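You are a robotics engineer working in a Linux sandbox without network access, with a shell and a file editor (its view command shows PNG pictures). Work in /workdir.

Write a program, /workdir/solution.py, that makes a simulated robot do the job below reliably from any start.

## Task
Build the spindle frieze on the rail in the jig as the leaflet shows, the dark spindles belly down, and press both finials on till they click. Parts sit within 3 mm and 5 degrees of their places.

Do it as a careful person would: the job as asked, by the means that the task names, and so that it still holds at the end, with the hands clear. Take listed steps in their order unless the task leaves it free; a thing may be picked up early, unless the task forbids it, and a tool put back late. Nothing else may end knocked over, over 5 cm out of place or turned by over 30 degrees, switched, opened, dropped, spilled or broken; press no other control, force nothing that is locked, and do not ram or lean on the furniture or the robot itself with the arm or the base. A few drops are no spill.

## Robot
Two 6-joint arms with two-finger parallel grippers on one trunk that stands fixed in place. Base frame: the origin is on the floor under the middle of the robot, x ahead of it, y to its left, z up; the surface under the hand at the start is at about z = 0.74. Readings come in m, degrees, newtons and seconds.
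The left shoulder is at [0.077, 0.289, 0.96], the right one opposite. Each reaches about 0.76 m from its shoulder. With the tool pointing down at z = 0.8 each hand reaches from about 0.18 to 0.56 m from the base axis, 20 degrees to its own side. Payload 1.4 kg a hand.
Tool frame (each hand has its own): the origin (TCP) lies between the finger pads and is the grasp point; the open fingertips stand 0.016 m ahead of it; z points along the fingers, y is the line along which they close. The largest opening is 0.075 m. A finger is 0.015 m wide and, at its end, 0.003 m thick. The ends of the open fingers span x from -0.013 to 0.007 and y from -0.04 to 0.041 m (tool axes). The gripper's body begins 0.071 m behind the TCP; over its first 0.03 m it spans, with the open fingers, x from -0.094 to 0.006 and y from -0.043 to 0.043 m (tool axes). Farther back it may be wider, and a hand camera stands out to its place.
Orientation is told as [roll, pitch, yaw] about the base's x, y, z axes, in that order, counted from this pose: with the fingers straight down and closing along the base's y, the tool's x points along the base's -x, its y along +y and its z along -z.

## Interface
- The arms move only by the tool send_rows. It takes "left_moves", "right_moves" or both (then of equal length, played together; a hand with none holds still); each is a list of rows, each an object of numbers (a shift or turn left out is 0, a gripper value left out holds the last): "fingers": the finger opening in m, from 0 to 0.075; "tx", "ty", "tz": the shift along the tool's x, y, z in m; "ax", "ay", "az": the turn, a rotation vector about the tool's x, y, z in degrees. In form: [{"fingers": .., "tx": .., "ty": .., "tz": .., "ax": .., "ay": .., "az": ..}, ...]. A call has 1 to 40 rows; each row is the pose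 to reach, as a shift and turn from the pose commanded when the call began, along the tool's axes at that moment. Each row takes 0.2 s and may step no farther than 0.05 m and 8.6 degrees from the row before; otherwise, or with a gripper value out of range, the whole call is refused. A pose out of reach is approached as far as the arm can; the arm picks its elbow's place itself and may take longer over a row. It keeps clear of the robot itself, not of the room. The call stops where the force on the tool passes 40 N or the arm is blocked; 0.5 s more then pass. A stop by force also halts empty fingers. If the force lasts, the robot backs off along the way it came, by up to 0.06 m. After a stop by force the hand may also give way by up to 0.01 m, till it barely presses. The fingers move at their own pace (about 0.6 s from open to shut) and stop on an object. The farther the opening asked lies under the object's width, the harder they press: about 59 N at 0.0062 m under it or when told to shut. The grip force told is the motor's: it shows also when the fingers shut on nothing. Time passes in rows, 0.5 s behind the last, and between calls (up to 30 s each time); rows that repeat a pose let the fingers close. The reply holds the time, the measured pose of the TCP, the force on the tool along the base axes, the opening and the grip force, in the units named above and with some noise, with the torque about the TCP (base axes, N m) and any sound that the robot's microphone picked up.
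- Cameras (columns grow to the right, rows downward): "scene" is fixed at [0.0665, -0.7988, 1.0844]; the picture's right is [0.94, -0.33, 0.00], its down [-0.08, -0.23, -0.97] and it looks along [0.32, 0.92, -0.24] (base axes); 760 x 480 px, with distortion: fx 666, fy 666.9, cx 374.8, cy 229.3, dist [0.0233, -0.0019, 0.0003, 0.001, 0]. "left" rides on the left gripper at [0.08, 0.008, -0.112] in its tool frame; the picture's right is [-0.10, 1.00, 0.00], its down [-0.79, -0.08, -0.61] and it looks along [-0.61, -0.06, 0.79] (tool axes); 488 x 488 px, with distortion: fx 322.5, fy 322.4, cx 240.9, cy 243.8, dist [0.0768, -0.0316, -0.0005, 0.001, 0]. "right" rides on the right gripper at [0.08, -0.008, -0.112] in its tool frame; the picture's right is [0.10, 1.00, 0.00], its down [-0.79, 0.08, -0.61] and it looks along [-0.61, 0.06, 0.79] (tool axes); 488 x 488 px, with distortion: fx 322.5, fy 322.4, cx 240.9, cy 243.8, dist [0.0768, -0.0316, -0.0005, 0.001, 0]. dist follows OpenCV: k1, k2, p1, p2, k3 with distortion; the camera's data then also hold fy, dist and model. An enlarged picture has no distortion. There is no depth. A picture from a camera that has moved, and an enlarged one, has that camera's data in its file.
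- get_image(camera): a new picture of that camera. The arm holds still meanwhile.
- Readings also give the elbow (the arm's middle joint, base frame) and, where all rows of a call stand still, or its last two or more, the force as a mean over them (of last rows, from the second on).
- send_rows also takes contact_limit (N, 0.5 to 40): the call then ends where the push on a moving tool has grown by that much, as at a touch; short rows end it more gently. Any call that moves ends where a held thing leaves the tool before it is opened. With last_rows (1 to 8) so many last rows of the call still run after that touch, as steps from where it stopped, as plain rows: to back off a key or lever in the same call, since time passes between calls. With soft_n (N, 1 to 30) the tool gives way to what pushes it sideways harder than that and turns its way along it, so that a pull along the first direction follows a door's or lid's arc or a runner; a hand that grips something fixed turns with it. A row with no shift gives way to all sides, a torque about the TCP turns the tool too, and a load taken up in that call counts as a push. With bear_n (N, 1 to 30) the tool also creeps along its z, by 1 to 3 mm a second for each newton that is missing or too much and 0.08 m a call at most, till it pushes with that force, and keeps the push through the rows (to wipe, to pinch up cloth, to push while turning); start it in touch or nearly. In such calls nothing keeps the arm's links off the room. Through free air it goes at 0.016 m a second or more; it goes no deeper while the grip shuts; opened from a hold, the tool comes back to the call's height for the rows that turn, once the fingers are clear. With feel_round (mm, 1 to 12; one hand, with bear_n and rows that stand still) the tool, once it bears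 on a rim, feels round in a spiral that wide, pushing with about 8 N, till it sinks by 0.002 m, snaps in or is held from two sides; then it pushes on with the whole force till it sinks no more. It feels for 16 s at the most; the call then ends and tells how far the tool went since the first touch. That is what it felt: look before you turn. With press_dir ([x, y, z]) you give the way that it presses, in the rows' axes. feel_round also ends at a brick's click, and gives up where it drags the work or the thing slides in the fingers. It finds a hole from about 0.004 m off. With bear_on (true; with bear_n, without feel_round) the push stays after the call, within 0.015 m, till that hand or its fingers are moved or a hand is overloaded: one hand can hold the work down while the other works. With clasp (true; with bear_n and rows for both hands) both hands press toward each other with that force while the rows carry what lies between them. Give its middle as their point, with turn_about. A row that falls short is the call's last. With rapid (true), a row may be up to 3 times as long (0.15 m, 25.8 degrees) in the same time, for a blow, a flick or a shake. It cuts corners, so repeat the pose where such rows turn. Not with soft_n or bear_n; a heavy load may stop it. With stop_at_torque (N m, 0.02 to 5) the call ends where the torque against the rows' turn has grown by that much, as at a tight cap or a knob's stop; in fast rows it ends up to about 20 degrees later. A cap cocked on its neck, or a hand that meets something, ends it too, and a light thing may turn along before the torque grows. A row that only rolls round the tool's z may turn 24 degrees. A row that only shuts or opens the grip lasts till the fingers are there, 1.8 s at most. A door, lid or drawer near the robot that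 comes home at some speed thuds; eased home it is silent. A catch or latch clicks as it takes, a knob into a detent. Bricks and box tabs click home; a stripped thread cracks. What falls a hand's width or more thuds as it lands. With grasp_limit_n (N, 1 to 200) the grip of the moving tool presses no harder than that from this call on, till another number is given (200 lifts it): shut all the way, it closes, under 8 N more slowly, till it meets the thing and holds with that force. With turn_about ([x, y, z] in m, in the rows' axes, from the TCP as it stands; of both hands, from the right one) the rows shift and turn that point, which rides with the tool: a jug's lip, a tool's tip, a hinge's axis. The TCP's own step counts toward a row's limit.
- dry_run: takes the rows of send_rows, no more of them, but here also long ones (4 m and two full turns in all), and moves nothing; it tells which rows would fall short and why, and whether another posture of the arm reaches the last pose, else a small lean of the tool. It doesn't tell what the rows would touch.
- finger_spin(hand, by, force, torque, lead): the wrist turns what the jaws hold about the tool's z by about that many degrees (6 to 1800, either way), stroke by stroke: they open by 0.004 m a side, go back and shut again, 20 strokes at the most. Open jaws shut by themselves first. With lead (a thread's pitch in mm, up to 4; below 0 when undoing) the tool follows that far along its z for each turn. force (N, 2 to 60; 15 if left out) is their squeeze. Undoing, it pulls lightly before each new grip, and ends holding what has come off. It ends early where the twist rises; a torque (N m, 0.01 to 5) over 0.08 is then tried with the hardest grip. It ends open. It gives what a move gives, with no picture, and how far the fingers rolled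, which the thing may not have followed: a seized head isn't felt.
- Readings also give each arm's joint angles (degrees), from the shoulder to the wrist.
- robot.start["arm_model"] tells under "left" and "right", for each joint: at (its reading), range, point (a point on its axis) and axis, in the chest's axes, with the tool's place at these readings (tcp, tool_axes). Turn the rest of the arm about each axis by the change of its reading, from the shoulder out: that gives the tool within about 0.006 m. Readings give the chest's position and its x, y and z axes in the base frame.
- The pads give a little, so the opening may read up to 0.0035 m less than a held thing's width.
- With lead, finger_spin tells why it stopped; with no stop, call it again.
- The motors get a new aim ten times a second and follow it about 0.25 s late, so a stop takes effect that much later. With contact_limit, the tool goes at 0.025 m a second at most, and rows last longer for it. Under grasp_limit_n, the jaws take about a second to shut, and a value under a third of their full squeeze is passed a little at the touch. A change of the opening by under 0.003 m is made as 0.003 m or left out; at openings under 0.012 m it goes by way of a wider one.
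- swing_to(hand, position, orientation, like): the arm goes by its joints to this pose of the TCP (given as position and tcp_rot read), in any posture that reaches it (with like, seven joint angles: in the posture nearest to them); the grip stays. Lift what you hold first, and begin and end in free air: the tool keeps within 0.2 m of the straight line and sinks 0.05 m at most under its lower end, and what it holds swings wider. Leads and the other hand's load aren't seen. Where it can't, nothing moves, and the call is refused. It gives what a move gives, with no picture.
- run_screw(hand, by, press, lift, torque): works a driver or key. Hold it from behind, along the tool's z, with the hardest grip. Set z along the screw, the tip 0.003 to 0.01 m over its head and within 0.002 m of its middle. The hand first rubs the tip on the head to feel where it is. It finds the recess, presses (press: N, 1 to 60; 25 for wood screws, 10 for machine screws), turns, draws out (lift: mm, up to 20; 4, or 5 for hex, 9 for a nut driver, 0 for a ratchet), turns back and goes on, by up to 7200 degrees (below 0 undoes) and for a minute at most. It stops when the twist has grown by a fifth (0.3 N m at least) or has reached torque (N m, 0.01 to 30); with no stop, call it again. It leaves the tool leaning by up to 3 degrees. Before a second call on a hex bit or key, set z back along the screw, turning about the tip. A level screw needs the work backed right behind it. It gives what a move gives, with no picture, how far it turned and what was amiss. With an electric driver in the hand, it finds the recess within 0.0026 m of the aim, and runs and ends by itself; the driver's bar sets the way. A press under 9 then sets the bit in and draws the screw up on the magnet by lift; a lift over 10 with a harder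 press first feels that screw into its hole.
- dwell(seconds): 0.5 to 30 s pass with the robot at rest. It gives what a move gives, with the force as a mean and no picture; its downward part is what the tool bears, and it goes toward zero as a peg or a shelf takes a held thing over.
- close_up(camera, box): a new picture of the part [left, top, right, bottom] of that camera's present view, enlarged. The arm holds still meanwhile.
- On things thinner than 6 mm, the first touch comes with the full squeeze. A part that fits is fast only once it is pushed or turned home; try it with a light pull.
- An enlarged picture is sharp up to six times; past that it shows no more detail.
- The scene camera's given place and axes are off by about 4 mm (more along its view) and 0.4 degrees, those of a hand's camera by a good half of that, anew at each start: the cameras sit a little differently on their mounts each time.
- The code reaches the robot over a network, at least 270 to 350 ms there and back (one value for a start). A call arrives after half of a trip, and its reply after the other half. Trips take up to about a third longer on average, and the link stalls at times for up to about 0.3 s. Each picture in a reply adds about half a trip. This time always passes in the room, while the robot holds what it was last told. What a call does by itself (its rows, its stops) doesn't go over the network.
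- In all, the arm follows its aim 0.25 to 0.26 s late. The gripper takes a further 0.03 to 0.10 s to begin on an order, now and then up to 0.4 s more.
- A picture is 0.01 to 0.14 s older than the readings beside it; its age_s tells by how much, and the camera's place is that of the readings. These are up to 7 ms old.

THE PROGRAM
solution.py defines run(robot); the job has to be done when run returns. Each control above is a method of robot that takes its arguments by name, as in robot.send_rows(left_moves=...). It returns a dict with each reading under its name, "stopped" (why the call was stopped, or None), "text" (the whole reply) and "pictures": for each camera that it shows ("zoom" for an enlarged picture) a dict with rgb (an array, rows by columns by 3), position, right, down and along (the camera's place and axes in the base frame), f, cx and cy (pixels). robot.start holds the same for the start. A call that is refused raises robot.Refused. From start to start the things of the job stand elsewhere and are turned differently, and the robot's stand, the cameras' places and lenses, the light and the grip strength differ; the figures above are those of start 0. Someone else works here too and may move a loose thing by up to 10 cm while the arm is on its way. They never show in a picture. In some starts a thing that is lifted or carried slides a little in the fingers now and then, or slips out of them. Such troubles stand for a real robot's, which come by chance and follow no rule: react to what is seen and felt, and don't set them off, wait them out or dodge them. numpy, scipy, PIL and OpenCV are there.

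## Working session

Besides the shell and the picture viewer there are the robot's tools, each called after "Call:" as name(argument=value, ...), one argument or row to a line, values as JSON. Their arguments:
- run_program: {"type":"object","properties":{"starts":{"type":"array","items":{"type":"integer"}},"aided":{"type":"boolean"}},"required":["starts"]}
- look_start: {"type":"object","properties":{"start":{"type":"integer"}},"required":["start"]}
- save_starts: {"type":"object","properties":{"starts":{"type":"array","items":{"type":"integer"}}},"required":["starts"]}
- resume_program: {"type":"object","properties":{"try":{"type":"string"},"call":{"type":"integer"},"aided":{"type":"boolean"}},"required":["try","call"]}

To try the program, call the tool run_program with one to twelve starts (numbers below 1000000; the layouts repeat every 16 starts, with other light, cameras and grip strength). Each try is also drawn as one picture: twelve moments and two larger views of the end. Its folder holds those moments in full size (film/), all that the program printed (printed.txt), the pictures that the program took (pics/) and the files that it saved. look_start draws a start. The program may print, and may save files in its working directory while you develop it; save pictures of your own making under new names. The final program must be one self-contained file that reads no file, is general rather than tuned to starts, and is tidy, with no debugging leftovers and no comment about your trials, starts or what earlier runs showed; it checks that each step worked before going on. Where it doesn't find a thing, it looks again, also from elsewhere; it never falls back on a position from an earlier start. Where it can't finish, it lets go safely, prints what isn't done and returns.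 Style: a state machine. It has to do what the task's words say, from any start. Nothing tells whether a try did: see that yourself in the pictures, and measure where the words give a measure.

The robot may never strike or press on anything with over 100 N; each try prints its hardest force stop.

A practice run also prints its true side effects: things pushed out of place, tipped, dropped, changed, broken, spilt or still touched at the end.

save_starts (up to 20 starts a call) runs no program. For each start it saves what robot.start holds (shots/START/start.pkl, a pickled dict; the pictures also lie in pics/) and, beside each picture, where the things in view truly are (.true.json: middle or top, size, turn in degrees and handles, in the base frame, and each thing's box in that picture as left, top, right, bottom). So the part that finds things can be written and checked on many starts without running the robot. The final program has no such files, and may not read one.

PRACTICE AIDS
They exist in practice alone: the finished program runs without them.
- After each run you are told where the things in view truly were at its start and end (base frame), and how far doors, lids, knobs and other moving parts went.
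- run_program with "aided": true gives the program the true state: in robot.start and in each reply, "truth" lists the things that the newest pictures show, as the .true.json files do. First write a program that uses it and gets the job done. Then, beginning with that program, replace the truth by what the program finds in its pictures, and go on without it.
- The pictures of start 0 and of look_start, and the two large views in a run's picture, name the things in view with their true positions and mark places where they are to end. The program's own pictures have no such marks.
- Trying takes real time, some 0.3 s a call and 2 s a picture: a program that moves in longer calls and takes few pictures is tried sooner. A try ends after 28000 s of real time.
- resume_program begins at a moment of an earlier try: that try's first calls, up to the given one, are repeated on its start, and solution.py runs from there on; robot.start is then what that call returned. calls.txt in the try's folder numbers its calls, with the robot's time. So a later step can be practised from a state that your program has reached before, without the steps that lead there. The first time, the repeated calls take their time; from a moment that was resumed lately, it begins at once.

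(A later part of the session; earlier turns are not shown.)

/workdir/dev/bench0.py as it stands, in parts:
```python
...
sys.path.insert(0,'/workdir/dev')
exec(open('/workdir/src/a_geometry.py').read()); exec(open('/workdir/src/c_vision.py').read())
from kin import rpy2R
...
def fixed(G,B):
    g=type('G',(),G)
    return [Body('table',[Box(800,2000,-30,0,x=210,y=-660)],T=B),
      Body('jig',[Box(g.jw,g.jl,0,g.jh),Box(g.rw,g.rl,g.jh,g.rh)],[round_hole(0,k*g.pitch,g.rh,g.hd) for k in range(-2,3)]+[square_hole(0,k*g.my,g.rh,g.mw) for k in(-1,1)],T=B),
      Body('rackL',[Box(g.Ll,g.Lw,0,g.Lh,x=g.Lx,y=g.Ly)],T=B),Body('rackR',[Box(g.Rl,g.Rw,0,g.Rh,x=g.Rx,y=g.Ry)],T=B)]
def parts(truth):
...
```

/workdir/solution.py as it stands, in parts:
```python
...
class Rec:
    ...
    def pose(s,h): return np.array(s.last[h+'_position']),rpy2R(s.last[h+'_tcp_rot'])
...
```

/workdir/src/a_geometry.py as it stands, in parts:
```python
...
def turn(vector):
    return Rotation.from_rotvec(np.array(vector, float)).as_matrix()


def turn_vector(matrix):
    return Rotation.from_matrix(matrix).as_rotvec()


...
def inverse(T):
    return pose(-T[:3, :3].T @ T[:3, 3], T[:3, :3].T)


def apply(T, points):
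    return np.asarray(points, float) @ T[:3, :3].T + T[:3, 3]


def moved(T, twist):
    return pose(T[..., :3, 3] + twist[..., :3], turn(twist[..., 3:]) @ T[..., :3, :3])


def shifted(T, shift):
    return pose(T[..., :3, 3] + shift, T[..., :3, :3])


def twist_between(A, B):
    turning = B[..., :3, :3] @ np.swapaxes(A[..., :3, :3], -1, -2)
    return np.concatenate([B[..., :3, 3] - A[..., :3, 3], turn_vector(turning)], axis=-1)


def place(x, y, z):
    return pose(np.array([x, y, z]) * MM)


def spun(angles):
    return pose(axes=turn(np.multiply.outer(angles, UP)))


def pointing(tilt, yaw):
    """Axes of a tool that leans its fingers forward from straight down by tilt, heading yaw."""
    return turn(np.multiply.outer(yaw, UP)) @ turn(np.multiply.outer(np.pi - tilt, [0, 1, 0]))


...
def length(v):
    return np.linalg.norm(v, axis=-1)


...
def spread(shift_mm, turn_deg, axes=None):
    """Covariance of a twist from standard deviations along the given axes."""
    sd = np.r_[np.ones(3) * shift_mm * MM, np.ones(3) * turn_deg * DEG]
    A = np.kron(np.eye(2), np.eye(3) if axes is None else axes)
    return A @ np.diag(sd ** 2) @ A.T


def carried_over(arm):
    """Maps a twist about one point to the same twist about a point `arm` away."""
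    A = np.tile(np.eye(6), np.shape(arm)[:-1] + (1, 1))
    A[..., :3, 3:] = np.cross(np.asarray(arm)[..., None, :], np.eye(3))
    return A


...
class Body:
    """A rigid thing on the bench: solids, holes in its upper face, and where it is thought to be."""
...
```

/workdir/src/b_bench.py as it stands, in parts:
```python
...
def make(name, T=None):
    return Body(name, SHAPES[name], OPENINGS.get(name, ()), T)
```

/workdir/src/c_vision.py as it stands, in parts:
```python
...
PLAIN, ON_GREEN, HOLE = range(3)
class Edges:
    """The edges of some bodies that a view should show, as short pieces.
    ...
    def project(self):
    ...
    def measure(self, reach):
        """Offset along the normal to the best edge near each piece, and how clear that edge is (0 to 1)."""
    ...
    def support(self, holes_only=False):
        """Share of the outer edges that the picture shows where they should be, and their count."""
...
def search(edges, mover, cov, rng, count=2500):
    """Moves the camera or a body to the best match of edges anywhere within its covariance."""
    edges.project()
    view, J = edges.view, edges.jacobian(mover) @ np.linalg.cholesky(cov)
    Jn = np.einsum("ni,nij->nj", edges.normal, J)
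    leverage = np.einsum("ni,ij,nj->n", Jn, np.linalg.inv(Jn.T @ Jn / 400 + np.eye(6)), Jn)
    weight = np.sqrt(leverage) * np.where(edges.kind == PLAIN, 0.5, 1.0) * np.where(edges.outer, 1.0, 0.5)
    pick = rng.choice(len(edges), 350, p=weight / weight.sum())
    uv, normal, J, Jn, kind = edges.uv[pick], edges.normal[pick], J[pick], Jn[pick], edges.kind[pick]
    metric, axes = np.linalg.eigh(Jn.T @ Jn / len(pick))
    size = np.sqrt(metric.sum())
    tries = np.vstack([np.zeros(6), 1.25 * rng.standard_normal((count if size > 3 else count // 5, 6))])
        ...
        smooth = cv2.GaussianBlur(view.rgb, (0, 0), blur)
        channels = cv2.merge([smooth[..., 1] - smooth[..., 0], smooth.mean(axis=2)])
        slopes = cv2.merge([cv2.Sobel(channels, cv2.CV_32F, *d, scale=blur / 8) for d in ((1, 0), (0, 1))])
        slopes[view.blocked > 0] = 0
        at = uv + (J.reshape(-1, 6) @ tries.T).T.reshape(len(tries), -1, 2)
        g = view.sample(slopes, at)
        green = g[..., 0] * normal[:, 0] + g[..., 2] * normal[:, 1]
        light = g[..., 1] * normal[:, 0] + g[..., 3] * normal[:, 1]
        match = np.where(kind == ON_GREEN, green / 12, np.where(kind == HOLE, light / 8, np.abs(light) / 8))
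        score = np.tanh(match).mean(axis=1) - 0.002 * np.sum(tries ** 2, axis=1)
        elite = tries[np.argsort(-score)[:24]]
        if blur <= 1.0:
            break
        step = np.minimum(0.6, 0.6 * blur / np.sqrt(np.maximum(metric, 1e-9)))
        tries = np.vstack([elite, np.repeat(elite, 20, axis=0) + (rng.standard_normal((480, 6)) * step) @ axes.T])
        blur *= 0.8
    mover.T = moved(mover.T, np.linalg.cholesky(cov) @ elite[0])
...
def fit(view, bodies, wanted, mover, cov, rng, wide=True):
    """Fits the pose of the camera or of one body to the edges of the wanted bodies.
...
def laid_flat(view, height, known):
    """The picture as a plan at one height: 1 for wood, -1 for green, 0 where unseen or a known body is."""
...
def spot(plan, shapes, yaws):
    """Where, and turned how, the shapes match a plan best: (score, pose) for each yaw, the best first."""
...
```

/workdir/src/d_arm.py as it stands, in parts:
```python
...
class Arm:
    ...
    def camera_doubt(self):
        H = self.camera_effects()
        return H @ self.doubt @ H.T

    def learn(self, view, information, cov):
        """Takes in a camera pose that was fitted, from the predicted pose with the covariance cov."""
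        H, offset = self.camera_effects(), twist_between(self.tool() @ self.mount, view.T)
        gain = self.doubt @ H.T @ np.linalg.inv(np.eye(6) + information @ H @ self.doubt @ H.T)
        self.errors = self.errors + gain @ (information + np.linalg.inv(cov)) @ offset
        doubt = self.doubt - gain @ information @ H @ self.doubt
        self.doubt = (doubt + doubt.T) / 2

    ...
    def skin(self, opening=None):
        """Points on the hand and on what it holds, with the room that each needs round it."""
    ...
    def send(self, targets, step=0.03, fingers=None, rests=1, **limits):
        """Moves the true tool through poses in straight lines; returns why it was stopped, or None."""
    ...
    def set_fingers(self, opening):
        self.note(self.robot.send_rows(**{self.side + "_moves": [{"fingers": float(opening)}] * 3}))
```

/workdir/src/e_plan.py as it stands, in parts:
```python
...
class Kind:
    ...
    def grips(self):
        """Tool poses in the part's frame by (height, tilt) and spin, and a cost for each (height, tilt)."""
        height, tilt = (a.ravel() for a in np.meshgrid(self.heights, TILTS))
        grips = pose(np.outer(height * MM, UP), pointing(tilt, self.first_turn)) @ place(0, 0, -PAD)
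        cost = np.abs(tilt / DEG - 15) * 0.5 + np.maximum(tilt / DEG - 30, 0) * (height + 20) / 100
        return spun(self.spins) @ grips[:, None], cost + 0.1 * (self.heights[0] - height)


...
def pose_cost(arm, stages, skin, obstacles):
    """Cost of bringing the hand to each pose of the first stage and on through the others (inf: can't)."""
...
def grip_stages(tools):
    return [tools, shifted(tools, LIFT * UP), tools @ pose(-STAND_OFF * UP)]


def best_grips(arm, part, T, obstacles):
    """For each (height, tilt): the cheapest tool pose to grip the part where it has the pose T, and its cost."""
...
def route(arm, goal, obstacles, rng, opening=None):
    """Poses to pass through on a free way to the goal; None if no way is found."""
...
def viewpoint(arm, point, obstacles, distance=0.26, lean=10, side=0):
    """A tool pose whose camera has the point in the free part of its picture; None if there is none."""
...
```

View /workdir/pics/a.png

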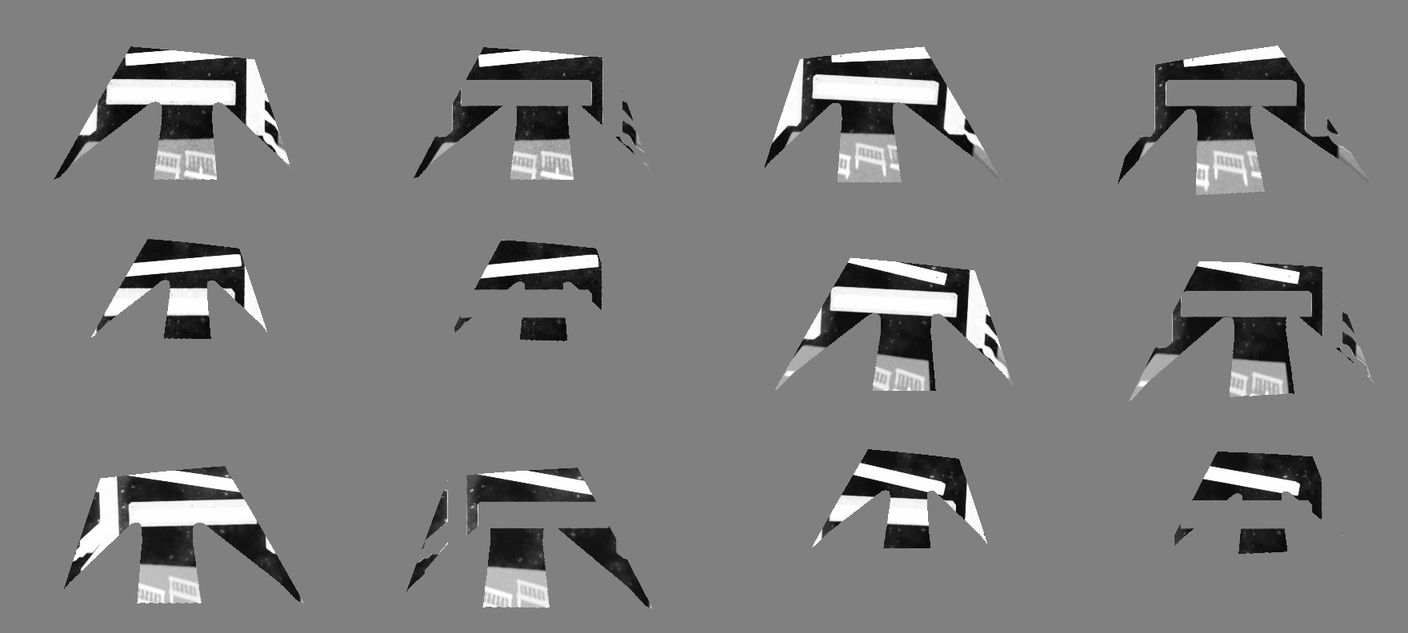

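```bash
cd /workdir; python3 - <<'EOF'
s=open('src/c_vision.py').read()
s=s.replace("np.where(kind == HOLE, light / 8, np.abs(light) / 8))","np.where(kind == HOLE, light, np.hypot(light, green)) / 8)")
s=s.replace('''    edges.project()
    view, J = edges.view,''','''    edges.project()
    view, J = edges.view,''')
open('src/c_vision.py','w').write(s)
EOF
cat > src/f_bench.py <<'EOF'


# ---------------------------------------------------------------- what is where

def keep_out(width, length_, z0, z1, x, y, T=None):
    return Body("keep out", [Box(width, length_, z0, z1, x, y)], T=T)


class Bench:
    """The bench as the robot knows it, and the ways of looking at it."""

    def __init__(self, arms, rng):
        self.arms, self.rng = arms, rng
        self.stand = Body("stand", [Box(270, 900, 500, 865, x=35)]
                          + [Box(130, 130, 865, 1150, x=55, y=y) for y in (300, -300)])
        self.T, self.fixed, self.zones = None, [], []
        self.parts, self.settled = [], []       # settled parts stand in a hole, so their place is exact

    def set_frame(self, T):
        self.T = T
        self.fixed = [make(name, T) for name in ("table", "jig", "racks")]
        self.zones = [keep_out(100, 680, 0, 330, 50, 0, T @ place(72, 0, 0) @ pose(axes=turn([0, 33 * DEG, 0]))),
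                      keep_out(600, 300, 0, 90, 100, -580, T), keep_out(600, 300, 0, 500, 100, 720, T)]

    def other(self, arm):
        return self.arms[1 - self.arms.index(arm)]

    def bodies(self, arm):
        """All that the arm's camera may see, the other hand included."""
        other = self.other(arm)
        width = other.opening / MM
        hand = Body("hand", WRIST + [Box(105, width + 48, -58, -25, x=-45), Box(50, width + 24, -25, 16, x=-17)],
                    T=other.tool())
        return self.fixed + self.parts + [self.stand, hand]

    def obstacles(self, arm, but=None):
        return [body for body in self.bodies(arm) + self.zones if body is not arm.load and body is not but]

    def look(self, arm, touching=False):
        """Takes a picture and places its camera by the fixed things in it."""
        view = arm.picture()
        view.arm = arm
        self.place_camera(view, touching)
        return view

    def place_camera(self, view, touching=False, slack=0.0):
        arm = view.arm
        predicted, load = view.T.copy(), arm.load
        if load is not None:
            load.T = arm.tool() @ arm.hold
        cov = 2 * arm.camera_doubt() + (spread(4, 1) if touching else spread(0.5 + slack / MM, 0.1 + slack * 60))
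        edges, information = fit(view, self.bodies(arm), self.fixed[1:] + self.settled, view, cov, self.rng)
        share, count = edges.support()
        view.placed = share > 0.6 and count >= 40
        if not view.placed:
            view.T = predicted
        elif not touching and not slack:
            arm.learn(view, information, cov)
        if load is not None:
            load.T = view.T @ inverse(arm.mount) @ arm.hold
        return view.placed

    def locate(self, view, part, cov, by_holes=False):
        """Fits a part to a picture; returns how well it matches (0 to 1) and its remaining covariance."""
        bodies = [body for body in self.bodies(view.arm) if body is not part] + [part]
        edges, information = fit(view, bodies, [part], part, cov, self.rng)
        share, count = edges.support()
        if by_holes:
            share = min(share, edges.support(holes_only=True)[0] + 0.2)
        return share * min(1.0, count / 24), np.linalg.inv(information + np.linalg.inv(cov))

    def best_match(self, view, guesses, cov):
        """The guess, each a part with a pose, that matches the picture best after fitting, and its score."""
        scores = [self.locate(view, guess, cov, guess.name == "top rail")[0] for guess in guesses]
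        return guesses[int(np.argmax(scores))], max(scores)

    def find_frame(self, arm):
        """Finds the jig and the racks in a picture taken from where the arm is."""
        self.fixed = []
        view = arm.picture()
        view.arm = arm
        plan = laid_flat(view, TABLE_HEIGHT + 25 * MM, [self.stand])
        for _, T in spot(plan, [make("jig"), make("racks")], np.radians(np.arange(-20, 21, 2)))[:2]:
            self.set_frame(T)
            view.T = arm.tool() @ arm.mount
            if self.place_camera(view, slack=8 * MM):
                seen, read = view.T @ inverse(arm.mount), arm.tool()
                # The wrist's roll is read too coarsely to tell a small turn of the bench.
                yaw = turn_vector(T[:3, :3])[2] + twist_between(seen, read)[5]
                yaw = np.sign(yaw) * max(abs(yaw) - 6 * DEG, 0.0)
                tool_on_bench = (inverse(T) @ seen)[:3, 3]
                origin = read[:3, 3] - turn(yaw * UP) @ tool_on_bench
                self.set_frame(pose((origin[0], origin[1], TABLE_HEIGHT), turn(yaw * UP)))
                view.T = arm.tool() @ arm.mount
                return self.place_camera(view)
        return False
EOF
cat > src/g_job.py <<'EOF'


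# ---------------------------------------------------------------- the job

class Stuck(Exception):
    """The job can't go on."""


class Seat:
    """A place of the frieze, and the part that is in it."""

    def __init__(self, name, y, z):
        self.name, self.offset, self.part = name, place(0, y, z), None

    def __str__(self):
        return f"{self.name} at {self.offset[1, 3] / MM:+.0f} mm along the rail"


def leaflet_order():
    """The seats in the leaflet's order; within a step, the one farthest from the rack comes first."""
    top = RAIL_TOP + SHAFT
    return ([Seat("ball spindle", y, RAIL_TOP) for y in HOLES[::-2]]
            + [Seat("vase spindle", y, RAIL_TOP) for y in HOLES[-2::-2]]
            + [Seat("post", y, RAIL_TOP) for y in (MORTISE, -MORTISE)] + [Seat("top rail", 0, top)]
            + [Seat("finial", y, top + TOP_RAIL_HEIGHT) for y in (MORTISE, -MORTISE)])


class Job:
    """The state machine: each state is a method that returns the next state, or None at the end."""

    def __init__(self, robot):
        self.robot, self.rng = robot, np.random.default_rng(1)
        self.arms = [Arm(robot, "left"), Arm(robot, "right")]
        self.bench = Bench(self.arms, self.rng)
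        self.seats = leaflet_order()
        self.seat = self.part = self.arm = self.grip = self.goal = None
        self.tries = 0

    def run(self):
        state = self.survey
        while state is not None:
            try:
                state = state()
            except (Stuck, self.robot.Refused) as trouble:
                print("Stopped:", trouble)
                state = None

    # ---- moving

    def travel(self, arm, goal, opening=None):
        """Takes a hand to a pose on a free way; returns whether it got there."""
        for _ in range(3):
            way = route(arm, goal, self.bench.obstacles(arm), self.rng)
            if way is None:
                return False
            arm.send(way, step=0.03 if arm.load is None else 0.02, fingers=opening)
            if self.load_lost(arm):
                return False
            miss = twist_between(arm.tool(), goal)
            if length(miss[:3]) < 6 * MM and length(miss[3:]) < 3 * DEG:
                return True
        return False

    def park(self, arm):
        home = pose((0.28, 0.36 * arm.sign, 1.02), pointing(8 * DEG, 0))
        if length(arm.tool()[:3, 3] - home[:3, 3]) > 0.02 and not self.travel(arm, home):
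            raise Stuck(f"the {arm.side} hand can't be taken out of the way")

    def view_of(self, arm, point, **wishes):
        """A picture of a point from a good place, or None if the arm has none."""
        target = viewpoint(arm, point, self.bench.obstacles(arm), **wishes)
        if target is None or not self.travel(arm, target):
            return None
        return self.bench.look(arm)

    def nearest_arm(self, point):
        return min(self.arms, key=lambda arm: length(point - arm.chain.points[0]))

    @staticmethod
    def load_lost(arm):
        return arm.load is not None and arm.opening < KINDS[arm.load.name].width - 9 * MM

    # ---- states

    def survey(self):
        """Finds the jig and lets each arm learn its errors."""
        left, right = self.arms
        for arm in self.arms:
            arm.send([pose((0.30, 0.30 * arm.sign, 1.02), pointing(8 * DEG, 0))], fingers=WIDE_OPEN)
        for arm, x, y in ((left, 0.36, 0.10), (right, 0.36, -0.10), (left, 0.30, 0.05), (right, 0.40, -0.15)):
            self.park(self.bench.other(arm))
            arm.send([pose((x, y, 1.02), pointing(10 * DEG, 0))])
            if self.bench.find_frame(arm):
                return self.take_stock
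        raise Stuck("the jig wasn't found")

    def take_stock(self):
        """Finds the spindles and posts in their racks."""
        bench = self.bench
        racks = ((self.arms[0], SPINDLE_SLOTS, RACK_Y, ("ball spindle", "vase spindle")),
                 (self.arms[1], POST_SLOTS, -RACK_Y, ("post",)))
        for arm, slots, y, names in racks:
            self.park(bench.other(arm))
            self.view_of(arm, apply(bench.T, [0, 0.5 * y * MM, 0.03]), distance=0.33)
            slots = {x: make(names[0], bench.T @ place(x, y, RACK_TOP)) for x in slots}
            bench.parts += slots.values()
            for attempt in range(6):
                if not slots:
                    break
                middle = apply(bench.T, np.array([np.mean(list(slots)[:3]), y, 70]) * MM)
                view = self.view_of(arm, middle, distance=0.27, lean=15, side=arm.sign * (45, 20, -30)[attempt % 3])
                for x in list(slots) if view is not None and view.placed else []:
                    T = slots[x].T
                    bench.parts.remove(slots[x])
                    part, score = bench.best_match(view, [make(name, T) for name in names], spread(0.6, 0.4))
                    print(x, part.name, round(score, 2))
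                    part.T = T
                    slots[x] = part
                    bench.parts.append(part)
                    if score > 0.7:
                        bench.settled.append(slots.pop(x))
            for part in slots.values():
                bench.parts.remove(part)
        return self.find_loose

    def find_loose(self):
        bench = self.bench
        arm = self.arms[1]
        for attempt in range(4):
            view = self.view_of(arm, apply(bench.T, np.array([-65, -RACK_Y, 35]) * MM), distance=0.2,
                                side=(-30, 30, 0, 60)[attempt])
            while view is not None and sum(part.name == "finial" for part in bench.parts) < 2:
                guesses = [make("finial", bench.T @ place(x, -RACK_Y, RACK_TOP)) for x in range(-135, 6, 14)]
                part, score = bench.best_match(view, guesses, spread([7, 8, 0.2], 0.1))
                print("finial", round(score, 2))
                if score < 0.75:
                    break
                bench.parts.append(part)
            if sum(part.name == "finial" for part in bench.parts) == 2:
                break
        for attempt, y in enumerate((-80, 80, -160, 160)):
            point = apply(bench.T, np.array([-120, y, 20]) * MM)
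            arm = self.nearest_arm(point)
            self.park(bench.other(arm))
            view = self.view_of(arm, point, distance=0.36, lean=0)
            if view is None:
                continue
            plan = laid_flat(view, TABLE_HEIGHT + 15 * MM, bench.bodies(arm)[1:])
            guesses = [make("top rail", T) for _, T in spot(plan, [make("top rail")], np.radians(np.arange(-90, 90, 3)))[:2]]
            part, score = bench.best_match(view, guesses, spread([4, 12, 0.2], [0.1, 0.1, 1.5], guesses[0].T[:3, :3]))
            print("top rail", round(score, 2))
            if score > 0.75:
                bench.parts.append(part)
                break
        return self.choose

    def choose(self):
        """Takes the next open seat and a part for it."""
        self.seat = next((seat for seat in self.seats if seat.part is None), None)
        if self.seat is None:
            return self.finish
        taken = [seat.part for seat in self.seats]
        free = [part for part in self.bench.parts if part.name == self.seat.name and part not in taken]
        if not free:
            raise Stuck(f"no {self.seat.name} was found")
        self.part, self.tries = min(free, key=lambda part: part.T[0, 3]), 0
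        return self.plan

    def stopovers(self):
        """Places where the part may be set down for a new grip."""
        bench, name = self.bench, self.part.name
        if name == "finial":
            spots = [bench.T @ place(x, y, 0) for x in (-80, -130) for y in (-120, -40, 40)]
        else:
            spots = [bench.T @ seat.offset for seat in self.seats if seat.part is None and seat is not self.seat
                     and seat.name.split()[-1] == name.split()[-1]]
        return [T for T in spots if all(length(T[:3, 3] - part.T[:3, 3]) > 0.03 for part in bench.parts)]

    def plan(self):
        """Chooses the hand and its grip, and whether the part goes straight to its seat or by a stopover."""
        self.tries += 1
        if self.tries > 8:
            raise Stuck(f"the {self.seat} can't be put in")
        part, seat = self.part, self.bench.T @ self.seat.offset
        own = KINDS[part.name].grips()[1]

        def grips_at(T):
            return [best_grips(arm, part, T, [body for body in self.bench.obstacles(arm, but=part) if body.name != "hand"])
                    for arm in self.arms]

        def leg(source, target):
            cost = np.array([a[1] + b[1] + own for a, b in zip(source, target)])
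            hand, grip = np.unravel_index(cost.argmin(), cost.shape)
            return cost.min(), self.arms[hand], source[hand][0][grip]

        here, there = grips_at(part.T), grips_at(seat)
        cost, self.arm, tool = leg(here, there)
        self.goal = seat
        for T in self.stopovers() if cost > 30 else []:
            between = grips_at(T)
            first, second = leg(here, between), leg(between, there)
            if 20 + first[0] * 0.5 + second[0] < cost:
                cost, self.arm, tool, self.goal = 20 + first[0] * 0.5 + second[0], first[1], first[2], T
        if not np.isfinite(cost):
            raise Stuck(f"no hand can take the {part.name} to its place")
        self.grip = inverse(part.T) @ tool
        print(self.seat, self.arm.side, "cost", round(cost), "tilt", round(np.degrees(np.arccos(-tool[2, 2]))),
              "direct" if self.goal is seat else "stopover")
        return self.pick

    def resting_spread(self, part):
        if part in self.bench.settled:
            return spread(0.5, 0.6)
        return spread([3, 3, 0.3], [0.2, 0.2, 1.5])

    def pick(self):
        """Closes the fingers round the part and draws it out."""
        arm, part, bench = self.arm, self.part, self.bench
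        kind = KINDS[part.name]
        self.park(bench.other(arm))
        if not self.travel(arm, part.T @ self.grip @ pose(-STAND_OFF * UP), WIDE_OPEN if part.name == "top rail" else kind.opening):
            return self.plan
        for step in range(5):
            view, before = bench.look(arm), part.T.copy()
            score, _ = bench.locate(view, part, self.resting_spread(part))
            if score < 0.6:
                part.T = before
                if step == 0:
                    raise Stuck(f"the {part.name} isn't there")
            if part in bench.settled:
                part.T = before
            miss = twist_between(arm.tool(), part.T @ self.grip)
            if length(miss[:3]) < 1.5 * MM and abs(miss[:3] @ arm.tool()[:3, 1]) < 0.8 * MM:
                break
            arm.send([part.T @ self.grip], step=0.015, fingers=kind.opening)
        hold = inverse(arm.tool()) @ part.T
        arm.set_fingers(0)
        print("  grip", arm.opening, arm.reply[arm.side + "_grip_force"], arm.force)
        if abs(arm.opening - kind.width + 1 * MM) > 4 * MM:
            raise Stuck("bad grip")
        if part in bench.settled:
            bench.settled.remove(part)
        arm.load, arm.hold = part, hold
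        arm.send([shifted(arm.tool(), LIFT * UP)], step=0.008)
        return self.carry

    def measure_load(self, touching=False):
        """Looks where the held part truly is; returns how well it matched."""
        arm, part, bench = self.arm, self.part, self.bench
        view = bench.look(arm, touching)
        tool = view.T @ inverse(arm.mount)
        lever = carried_over(part.T[:3, 3] - apply(tool, PAD * MM * UP))
        before = part.T.copy()
        score, cov = bench.locate(view, part, lever @ spread([1.5, 0.6, 1.5], [1, 2.5, 1], tool[:3, :3]) @ lever.T)
        if score < 0.55:
            part.T = before
        arm.hold = inverse(tool) @ part.T
        if part.name == "top rail" and self.observing:
            view = bench.look(bench.other(arm))
            score2, cov = bench.locate(view, part, cov + spread(0.3, 0.05) + spread([0.1, 3, 0.1], 0.01))
            arm.hold = inverse(tool) @ part.T
            print("   observer", round(score2, 2))
        return score

    def carry(self):
        """Brings the part over its goal."""
        arm, part, bench = self.arm, self.part, self.bench
        kind = KINDS[part.name]
        self.observing = False
        print("  lifted", self.measure_load(), arm.opening)
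        goals = self.goal @ spun(kind.spins)
        tools = goals @ inverse(arm.hold)
        cost = pose_cost(arm, grip_stages(tools) + [shifted(tools, (kind.depth + 8 * MM) * UP)], arm.skin(kind.opening), bench.obstacles(arm))
        if not np.isfinite(cost.min()):
            raise Stuck("no way to the goal")
        self.goal = goals[cost.argmin()]
        if not self.travel(arm, shifted(tools[cost.argmin()], (kind.depth + 8 * MM) * UP)):
            raise Stuck("no way")
        if part.name == "top rail":
            other = bench.other(arm)
            self.observing = self.view_of(other, apply(bench.T, np.array([0, other.sign * 140, 150]) * MM), distance=0.2, lean=35) is not None
        return self.insert

    def insert(self):
        """Lines the part up over its goal and lowers it in."""
        arm, part = self.arm, self.part
        kind = KINDS[part.name]
        for step in range(8):
            score = self.measure_load()
            over = shifted(self.goal, (kind.depth + 3 * MM) * UP)
            miss = twist_between(part.T, over)
            if kind.round:
                miss[3:] -= part.T[:3, 2] * (miss[3:] @ part.T[:3, 2])
            print("  align", round(score, 2), np.round(miss[:3] / MM, 1), np.round(miss[3:] / DEG, 1))
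            if length(miss[:2]) < 0.8 * MM and abs(miss[2]) < 2 * MM and length(miss[3:]) < (0.25 if part.name == "top rail" else 0.8) * DEG:
                break
            arm.send([moved(part.T, miss) @ inverse(arm.hold)], step=0.005)
        force = arm.force
        down = (self.goal[2, 3] - part.T[2, 3] - 1 * MM) * UP
        stopped = arm.send([shifted(arm.tool(), down)], step=0.003, contact_limit=15)
        print("  down", stopped, arm.force - force, arm.reply["text"].split("\n")[0][:100])
        if part.name == "finial":
            stopped = arm.send([shifted(arm.tool(), -0.02 * UP)], step=0.002)
            print("  press", stopped, arm.force - force, arm.reply["text"])
        score = self.measure_load(touching=True)
        miss = twist_between(part.T, self.goal)
        print("  in", round(score, 2), np.round(miss[:3] / MM, 1), np.round(miss[3:] / DEG, 1))
        return self.release

    def release(self):
        arm, part, bench = self.arm, self.part, self.bench
        arm.load = None
        arm.set_fingers(KINDS[part.name].opening)
        arm.send([arm.tool() @ pose(-STAND_OFF * UP)], step=0.015)
        view = bench.look(arm)
        score, _ = bench.locate(view, part, spread(2, 2))
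        miss = twist_between(part.T, self.goal)
        print("  released", round(score, 2), np.round(miss[:3] / MM, 1), np.round(miss[3:] / DEG, 1))
        if length(miss[:3]) > 3 * MM:
            raise Stuck("not in")
        at_seat = length(self.goal[:3, 3] - (bench.T @ self.seat.offset)[:3, 3]) < MM
        if at_seat or part.name != "finial":
            part.T = self.goal
            bench.settled.append(part)
        if at_seat:
            self.seat.part = part
            return self.choose
        return self.plan

    def finish(self):
        for arm in self.arms:
            self.park(arm)


def run(robot):
    Job(robot).run()
EOF
cat > dev/debug_tail.py <<'EOF'


# ================= practice-only instrumentation
import pickle, time, traceback
_LOG = []
_np = np
np.set_printoptions(precision=2, suppress=True, linewidth=200)
_Job_run = run
_locate, _place_camera = Bench.locate, Bench.place_camera
_N = [0]


def _edges(view, bodies, wanted):
    try:
        e = Edges(view, bodies, wanted)
        e.project()
        off, cl = e.measure(1.0)
        return e.uv.astype(np.float32), e.kind, (np.abs(off) < 1.2) & (cl > .3)
    except Exception:
        return np.zeros((0, 2)), np.zeros(0, int), np.zeros(0, bool)


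def _truth_of(view, part, bench):
    name = {"post": "end post", "finial": "acorn finial"}.get(part.name, part.name)
    mid = {"post": 60, "finial": 18, "top rail": 11}.get(part.name, 50)
    truth = getattr(view, "truth", None) or []
    rail = [t for t in truth if t["name"] == "bottom rail"]
    if rail:
        Bench.true_origin = np.array([*rail[0]["centre"][:2], .74])
    c = [np.array(t["centre"]) - Bench.true_origin for t in truth if t["name"] == name and "size" in t and hasattr(Bench, "true_origin")]
    if not c:
        return None
    mine = apply(inverse(bench.T) @ part.T, mid * MM * UP)
    return min((mine - x for x in c), key=length) / MM


def locate(self, view, part, cov, *a, **k):
    before = part.T.copy()
    out = _locate(self, view, part, cov, *a, **k)
    bodies = [b for b in self.bodies(view.arm) if b is not part] + [part]
    _LOG.append(dict(kind="locate", n=view.n, name=part.name, before=before, T=part.T.copy(), score=out[0], cov=cov, cam=view.T.copy(),
                     edges=_edges(view, bodies, [part]), err=_truth_of(view, part, self), held=part is view.arm.load, bench=self.T))
    return out


def place_camera(self, view, *a, **k):
    before = view.T.copy()
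    out = _place_camera(self, view, *a, **k)
    e = _edges(view, self.bodies(view.arm), self.fixed[1:] + self.settled)
    _LOG.append(dict(kind="camera", n=view.n, side=view.arm.side, before=before, T=view.T.copy(), placed=out, edges=e, bench=self.T,
                     blocked=np.packbits(view.blocked), mount=view.arm.mount, opening=view.arm.opening, angles=view.arm.angles, read=view.read,
                     world=[(b.name, b.T.copy(), b in self.settled) for b in self.parts], other=self.other(view.arm).tool(), truth=view.truth))
    if not out:
        print("   !! camera not placed, picture", view.n, len(e[0]), round(float(np.mean(e[2])), 2) if len(e[0]) else 0)
    return out


_picture = Arm.picture


def picture(self):
    view = _picture(self)
    view.n, view.truth = self.robot.calls, self.robot.last.get("truth")
    return view


Bench.locate, Bench.place_camera, Arm.picture = locate, place_camera, picture


class _Robot:
    def __init__(self, robot):
        self._r, self.calls, self.start, self.Refused, self.last = robot, 0, robot.start, robot.Refused, robot.start

    def __getattr__(self, name):
        def call(**kw):
            self.calls += 1
            self.last = r = getattr(self._r, name)(**kw)
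            _LOG.append(dict(kind="call", n=self.calls, name=name, kw=kw, reply={k: v for k, v in r.items() if k not in ("pictures", "truth")}))
            if r.get("stopped"):
                print("   [call %d stopped: %s]" % (self.calls, r["stopped"]))
            return r
        return call


def run(robot):
    t0 = time.time()
    robot = _Robot(robot)
    try:
        _Job_run(robot)
    except Exception:
        print(traceback.format_exc())
    finally:
        pickle.dump(_LOG, open("log.pkl", "wb"))
        print("calls", robot.calls, "real", round(time.time() - t0), "cpu", round(time.process_time()))
EOF
cat > dev/build.sh <<'EOF'
#!/bin/bash
cd /workdir; cat src/[a-z]_*.py > solution.py
if [ "$1" != final ]; then cat dev/debug_tail.py >> solution.py; fi
python3 -c "import ast;ast.parse(open('solution.py').read())" && wc -l solution.py
EOF
chmod +x dev/build.sh; dev/build.sh
cat > dev/t15.py <<'EOF'
import sys,pickle,time,glob
for f in sorted(glob.glob('/workdir/src/[a-z]_*.py')): exec(compile(open(f).read(),f,'exec'))
np.set_printoptions(precision=2,suppress=True,linewidth=200)
class R: pass
L=[(.41,-.005),(.46,-.005),(.51,-.055),(.51,-.005),(.46,.045),(.51,.095),(.41,.045),(.46,.095),(.36,-.055),(.36,-.005),(.36,.095),(.41,.095),(.46,-.105),(.51,.045)]
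r=R(); r.start=pickle.load(open('shots/0/start.pkl','rb'))
for X,Y in L[int(sys.argv[1]):int(sys.argv[2])]:
    print('==',X,Y); job=Job(r); b=job.bench; b.set_frame(pose((X,Y,.74)))
    b.parts=[make(n+' spindle',b.T@place(x,270,20)) for n,x in zip('vase ball ball vase ball'.split(),SPINDLE_SLOTS)]+[make('post',b.T@place(x,-270,20)) for x in POST_SLOTS]+[make('finial',b.T@place(x,-270,20)) for x in(-100,-30)]+[make('top rail',b.T@place(-105,0,0))]
    t=time.time()
    try:
      while job.choose()==job.plan:
        for k in range(3):
            job.plan(); job.part.T=job.goal
            if length(job.goal[:3,3]-(b.T@job.seat.offset)[:3,3])<1e-3: break
        job.seat.part=job.part
    except Stuck as e: print('STUCK',e)
    print(round(time.time()-t,1))
EOF
python3 dev/t15.py 0 14 | awk '/^==/{print; next} /cost/{printf "%s%s %s c%s t%s%s | ", substr($1,1,1), ($3=="at"?$4:$3), substr($(NF-5),1,1), $(NF-3), $(NF-1), ($NF=="direct"?"":" >>"); next} {print}'
```

```text
1387 solution.py
== 0.41 -0.005
b-104 l c6 t25 | b+0 l c1 t15 | b+104 l c0 t15 | v-52 l c2 t15 | v+52 l c1 t15 | p+156 r c23 t30 | p-156 r c3 t15 | t+0 l c7 t15 | f+156 l c20 t40 | f-156 r c1 t15 | 4.5
== 0.46 -0.005
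b-104 l c8 t30 | b+0 l c1 t15 | b+104 l c1 t15 | v-52 l c6 t25 | v+52 l c1 t15 | p+156 r c42 t45 | p-156 r c3 t15 | t+0 r c10 t20 | f+156 r c23 t40 | f-156 r c1 t15 | 4.2
== 0.51 -0.055
b-104 l c27 t30 >> | b-104 r c3 t20 | b+0 l c9 t30 | b+104 l c6 t25 | v-52 r c22 t35 | v+52 l c6 t25 | p+156 r c34 t45 | p-156 r c6 t25 | t+0 r c18 t30 | f+156 r c20 t40 | f-156 r c1 t15 | 5.1
== 0.51 -0.005
b-104 l c22 t35 | b+0 l c6 t25 | b+104 l c6 t25 | v-52 l c9 t30 | v+52 l c3 t20 | p+156 r c54 t55 | p-156 r c7 t25 | STUCK no hand can take the top rail to its place
2.8
== 0.46 0.045
b-104 l c5 t25 | b+0 l c0 t15 | b+104 l c1 t15 | v-52 l c1 t15 | v+52 l c0 t15 | p+156 r c46 t15 >> | p+156 l c24 t35 | p-156 r c4 t15 | t+0 l c9 t15 | f+156 l c14 t30 | f-156 r c1 t15 | 4.8
== 0.51 0.095
b-104 l c6 t25 | b+0 l c1 t15 | b+104 l c6 t25 | v-52 l c3 t20 | v+52 l c1 t15 | p+156 r c43 t15 >> | p+156 l c20 t35 | p-156 r c8 t25 | t+0 l c15 t20 | f+156 l c11 t30 | f-156 r c4 t20 | 4.2
== 0.41 0.045
b-104 l c0 t15 | b+0 l c1 t15 | b+104 l c1 t15 | v-52 l c2 t15 | v+52 l c0 t15 | p+156 r c33 t15 >> | p+156 l c10 t25 | p-156 r c4 t15 | t+0 l c8 t15 | f+156 l c11 t25 | f-156 r c0 t15 | 5.0
== 0.46 0.095
b-104 l c1 t15 | b+0 l c1 t15 | b+104 l c1 t15 | v-52 l c0 t15 | v+52 l c1 t15 | p+156 r c33 t15 >> | p+156 l c10 t25 | p-156 r c5 t15 | t+0 l c9 t15 | f+156 l c8 t25 | f-156 r c0 t15 | 4.5
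== 0.36 -0.055
b-104 l c7 t25 | b+0 l c0 t15 | b+104 l c1 t15 | v-52 l c4 t15 | v+52 l c0 t15 | p+156 r c3 t15 | p-156 r c3 t15 | t+0 l c6 t15 | f+156 r c10 t20 | f-156 r c1 t15 | 4.3
== 0.36 -0.005
b-104 l c2 t15 | b+0 l c1 t15 | b+104 l c1 t15 | v-52 l c4 t15 | v+52 l c1 t15 | p+156 r c8 t25 | p-156 r c3 t15 | t+0 l c6 t15 | f+156 l c16 t35 | f-156 r c1 t15 | 4.3
== 0.36 0.095
b-104 l c0 t15 | b+0 l c1 t15 | b+104 l c1 t15 | v-52 l c4 t15 | v+52 l c1 t15 | p+156 r c28 t15 >> | p+156 l c5 t15 | p-156 r c6 t15 | t+0 r c7 t15 | f+156 l c1 t15 | f-156 r c1 t15 | 4.9
== 0.41 0.095
b-104 l c0 t15 | b+0 l c0 t15 | b+104 l c1 t15 | v-52 l c2 t15 | v+52 l c1 t15 | p+156 r c28 t15 >> | p+156 l c5 t15 | p-156 r c5 t15 | t+0 l c9 t15 | f+156 l c3 t15 | f-156 r c1 t15 | 5.1
== 0.46 -0.105
b-104 r c8 t30 | b+0 l c8 t30 | b+104 l c3 t20 | v-52 r c5 t25 | v+52 l c5 t25 | p+156 r c9 t25 | p-156 r c2 t15 | t+0 r c10 t15 | f+156 r c8 t25 | f-156 r c1 t15 | 4.5
== 0.51 0.045
b-104 l c9 t30 | b+0 l c3 t20 | b+104 l c5 t25 | v-52 l c6 t25 | v+52 l c1 t15 | p+156 r c60 t15 >> | p+156 l c38 t45 | p-156 r c7 t25 | t+0 l c18 t30 | f+156 l c19 t40 | f-156 r c2 t15 | 4.3
```

Call:
run_program(
  starts=[0],
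  aided=true,
)

```text
start 0: the program ran to its end; ended at 215 s after 129 calls; force stops 0; side effects: frieze post1 is still touched; picture: runs/008_start0/film.png
truly, at the start (base frame, m): top rail middle [0.291, 0.031, 0.751], turned 96.0 degrees; ball spindle middle [0.345, 0.265, 0.81], turned -90.0 degrees; vase spindle middle [0.29, 0.265, 0.81], turned -90.0 degrees; ball spindle middle [0.4, 0.265, 0.81], turned -90.0 degrees; vase spindle middle [0.455, 0.265, 0.81], turned -90.0 degrees; ball spindle middle [0.51, 0.265, 0.81], turned -90.0 degrees; end post middle [0.435, -0.275, 0.82], turned -90.0 degrees; end post middle [0.5, -0.275, 0.82], turned -90.0 degrees; acorn finial middle [0.309, -0.281, 0.778], turned -87.0 degrees; acorn finial middle [0.38, -0.269, 0.778], turned -103.0 degrees; bottom rail middle [0.41, -0.005, 0.763], turned -90.0 degrees; leaflet middle [0.666, -0.064, 0.873], turned -88.0 degrees
truly, at the end (base frame, m): top rail middle [0.291, 0.031, 0.751], turned 96.0 degrees; ball spindle middle [0.41, -0.109, 0.824], turned -120.0 degrees; vase spindle middle [0.41, -0.057, 0.824], turned -105.0 degrees; ball spindle middle [0.41, -0.006, 0.824], turned -135.0 degrees; vase spindle middle [0.41, 0.047, 0.824], turned -120.0 degrees; ball spindle middle [0.41, 0.099, 0.824], turned -120.0 degrees; end post middle [0.434, -0.275, 0.843], turned -90.0 degrees; end post middle [0.5, -0.275, 0.82], turned -90.0 degrees; acorn finial middle [0.309, -0.281, 0.778], turned -87.0 degrees; acorn finial middle [0.38, -0.269, 0.778], turned -103.0 degrees; dead bolt middle [0.475, -0.494, 0.748], turned -90.0 degrees; latch bolt middle [0.535, -0.5, 0.747], turned -90.0 degrees; bottom rail middle [0.41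, -0.005, 0.763], turned -90.0 degrees; leaflet middle [0.666, -0.064, 0.873], turned -88.0 degrees; lift crank wheel middle [0.28, 0.71, 1.017], turned to -0.0 degrees (shut 0.0, open 2880.0)
truly, parts that move: lift crank wheel turns from 0 (shut) to 2880 (open) degrees: -0 at the start, -0 to -0 on the way, -0 at the end
-120 vase spindle 0.91
-65 ball spindle 0.93
-10 ball spindle 0.93
45 vase spindle 0.98
100 ball spindle 0.21
100 ball spindle 0.97
25 post 0.95
90 post 0.99
finial 0.87
finial 0.84
top rail 0.97
ball spindle at -104 mm along the rail left cost 6 tilt 25 direct
  grip 0.0173 58.9 [ 0.4 -0.3 -0.6]
  lifted 0.8878504672897196 0.0173
  align 0.95 [-1.9 -0.3 -6. ] [-0.3  0.3  0. ]
  align 0.93 [ 1.7 -2.7  2.5] [-0.6 -0.3 -0. ]
  align 0.92 [-1.5  1.  -1.9] [ 0.1  0.3 -0. ]
  align 0.94 [ 0.9 -0.1  2. ] [-0.  -0.2  0. ]
  align 0.97 [-0.6  0.6 -1. ] [ 0.2 -0.  -0. ]
  align 0.96 [-0.4  0.4 -0.2] [ 0.2 -0.  -0. ]
  down None [-5.1  4.9 -0.4] t: 81.6
  in 0.93 [ 0.2 -0.2 -0.3] [ 0.2 -0.1 -0.1]
  released 0.92 [ 0.1 -0.1 -0.2] [ 0.1  0.1 -0.1]
ball spindle at +0 mm along the rail left cost 1 tilt 15 direct
  grip 0.0175 59.0 [-2.  -0.2  0. ]
  lifted 0.8823529411764706 0.0175
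  align 0.95 [-1.5 -1.6 -7.1] [ 0.1  0.5 -0. ]
  align 0.98 [-0.9 -0.5  0.2] [-0.2  0.2 -0. ]
  align 1.0 [0.2 0.1 0.9] [-0.3  0.1 -0. ]
  down None [-1.1  1.4  1.4] t: 110.3
  in 0.99 [-0.4  0.7  0.1] [-0.2  0.1 -0.1]
  released 0.97 [-0.5  0.7  0.2] [ 0.1  0.1 -0.1]
ball spindle at +104 mm along the rail left cost 0 tilt 15 direct
  grip 0.0175 58.5 [0.  0.3 0.4]
  lifted 0.958904109589041 0.0175
  align 0.83 [ 0.1 -1.3 -4.6] [-0.3  0.1 -0. ]
  align 0.84 [-0.6 -0.9 -1.9] [-0.2  0.4 -0. ]
  align 0.82 [-0.2  0.6  0.1] [ 0.2  0.3 -0. ]
  down None [ 0.9 -0.5  3.8] t: 139.9
  in 0.87 [-0.3  0.4 -0.3] [ 0.1  0.3 -0.4]
  released 0.98 [-0.4  0.5  0.2] [ 0.1  0.  -0.4]
vase spindle at -52 mm along the rail left cost 2 tilt 15 direct
  grip 0.0175 59.0 [ 0.8 -0.3  0.8]
  lifted 0.9736842105263158 0.0175
  align 0.9 [-1.3  0.7 -7.1] [-0.   0.5 -0. ]
  align 0.92 [ 0.3 -0.3  0.1] [-0.3 -0.2 -0. ]
  down None [ 3.2 -4.3  3.4] t: 166.2
  in 0.9 [ 0.5 -0.6  0.5] [-0.3 -0.3 -0. ]
  released 0.93 [ 0.2 -0.5  1.2] [-0.2 -0.1 -0. ]
vase spindle at +52 mm along the rail left cost 1 tilt 15 direct
  grip 0.0175 59.1 [-2.2  1.  -0.1]
  lifted 1.0 0.0175
  align 0.75 [-0.3 -1.6 -6.3] [-0.3  0.4 -0. ]
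  align 0.78 [-0.5  0.6 -1.7] [0.2 0.4 0. ]
  down None [ 1.3 -1.3  4.3] t: 193.8
  in 0.79 [ 0.1  0.  -1. ] [ 0.2  0.6 -0. ]
  released 0.92 [-0.1  0.3 -0. ] [ 0.2  0.1 -0. ]
post at +156 mm along the rail right cost 23 tilt 30 direct
  grip 0.0272 58.5 [ 1.  -0.2  0.5]
  lifted 0.7837837837837838 0.0272
Stopped: no way to the goal
calls 129 real 151 cpu 32
```

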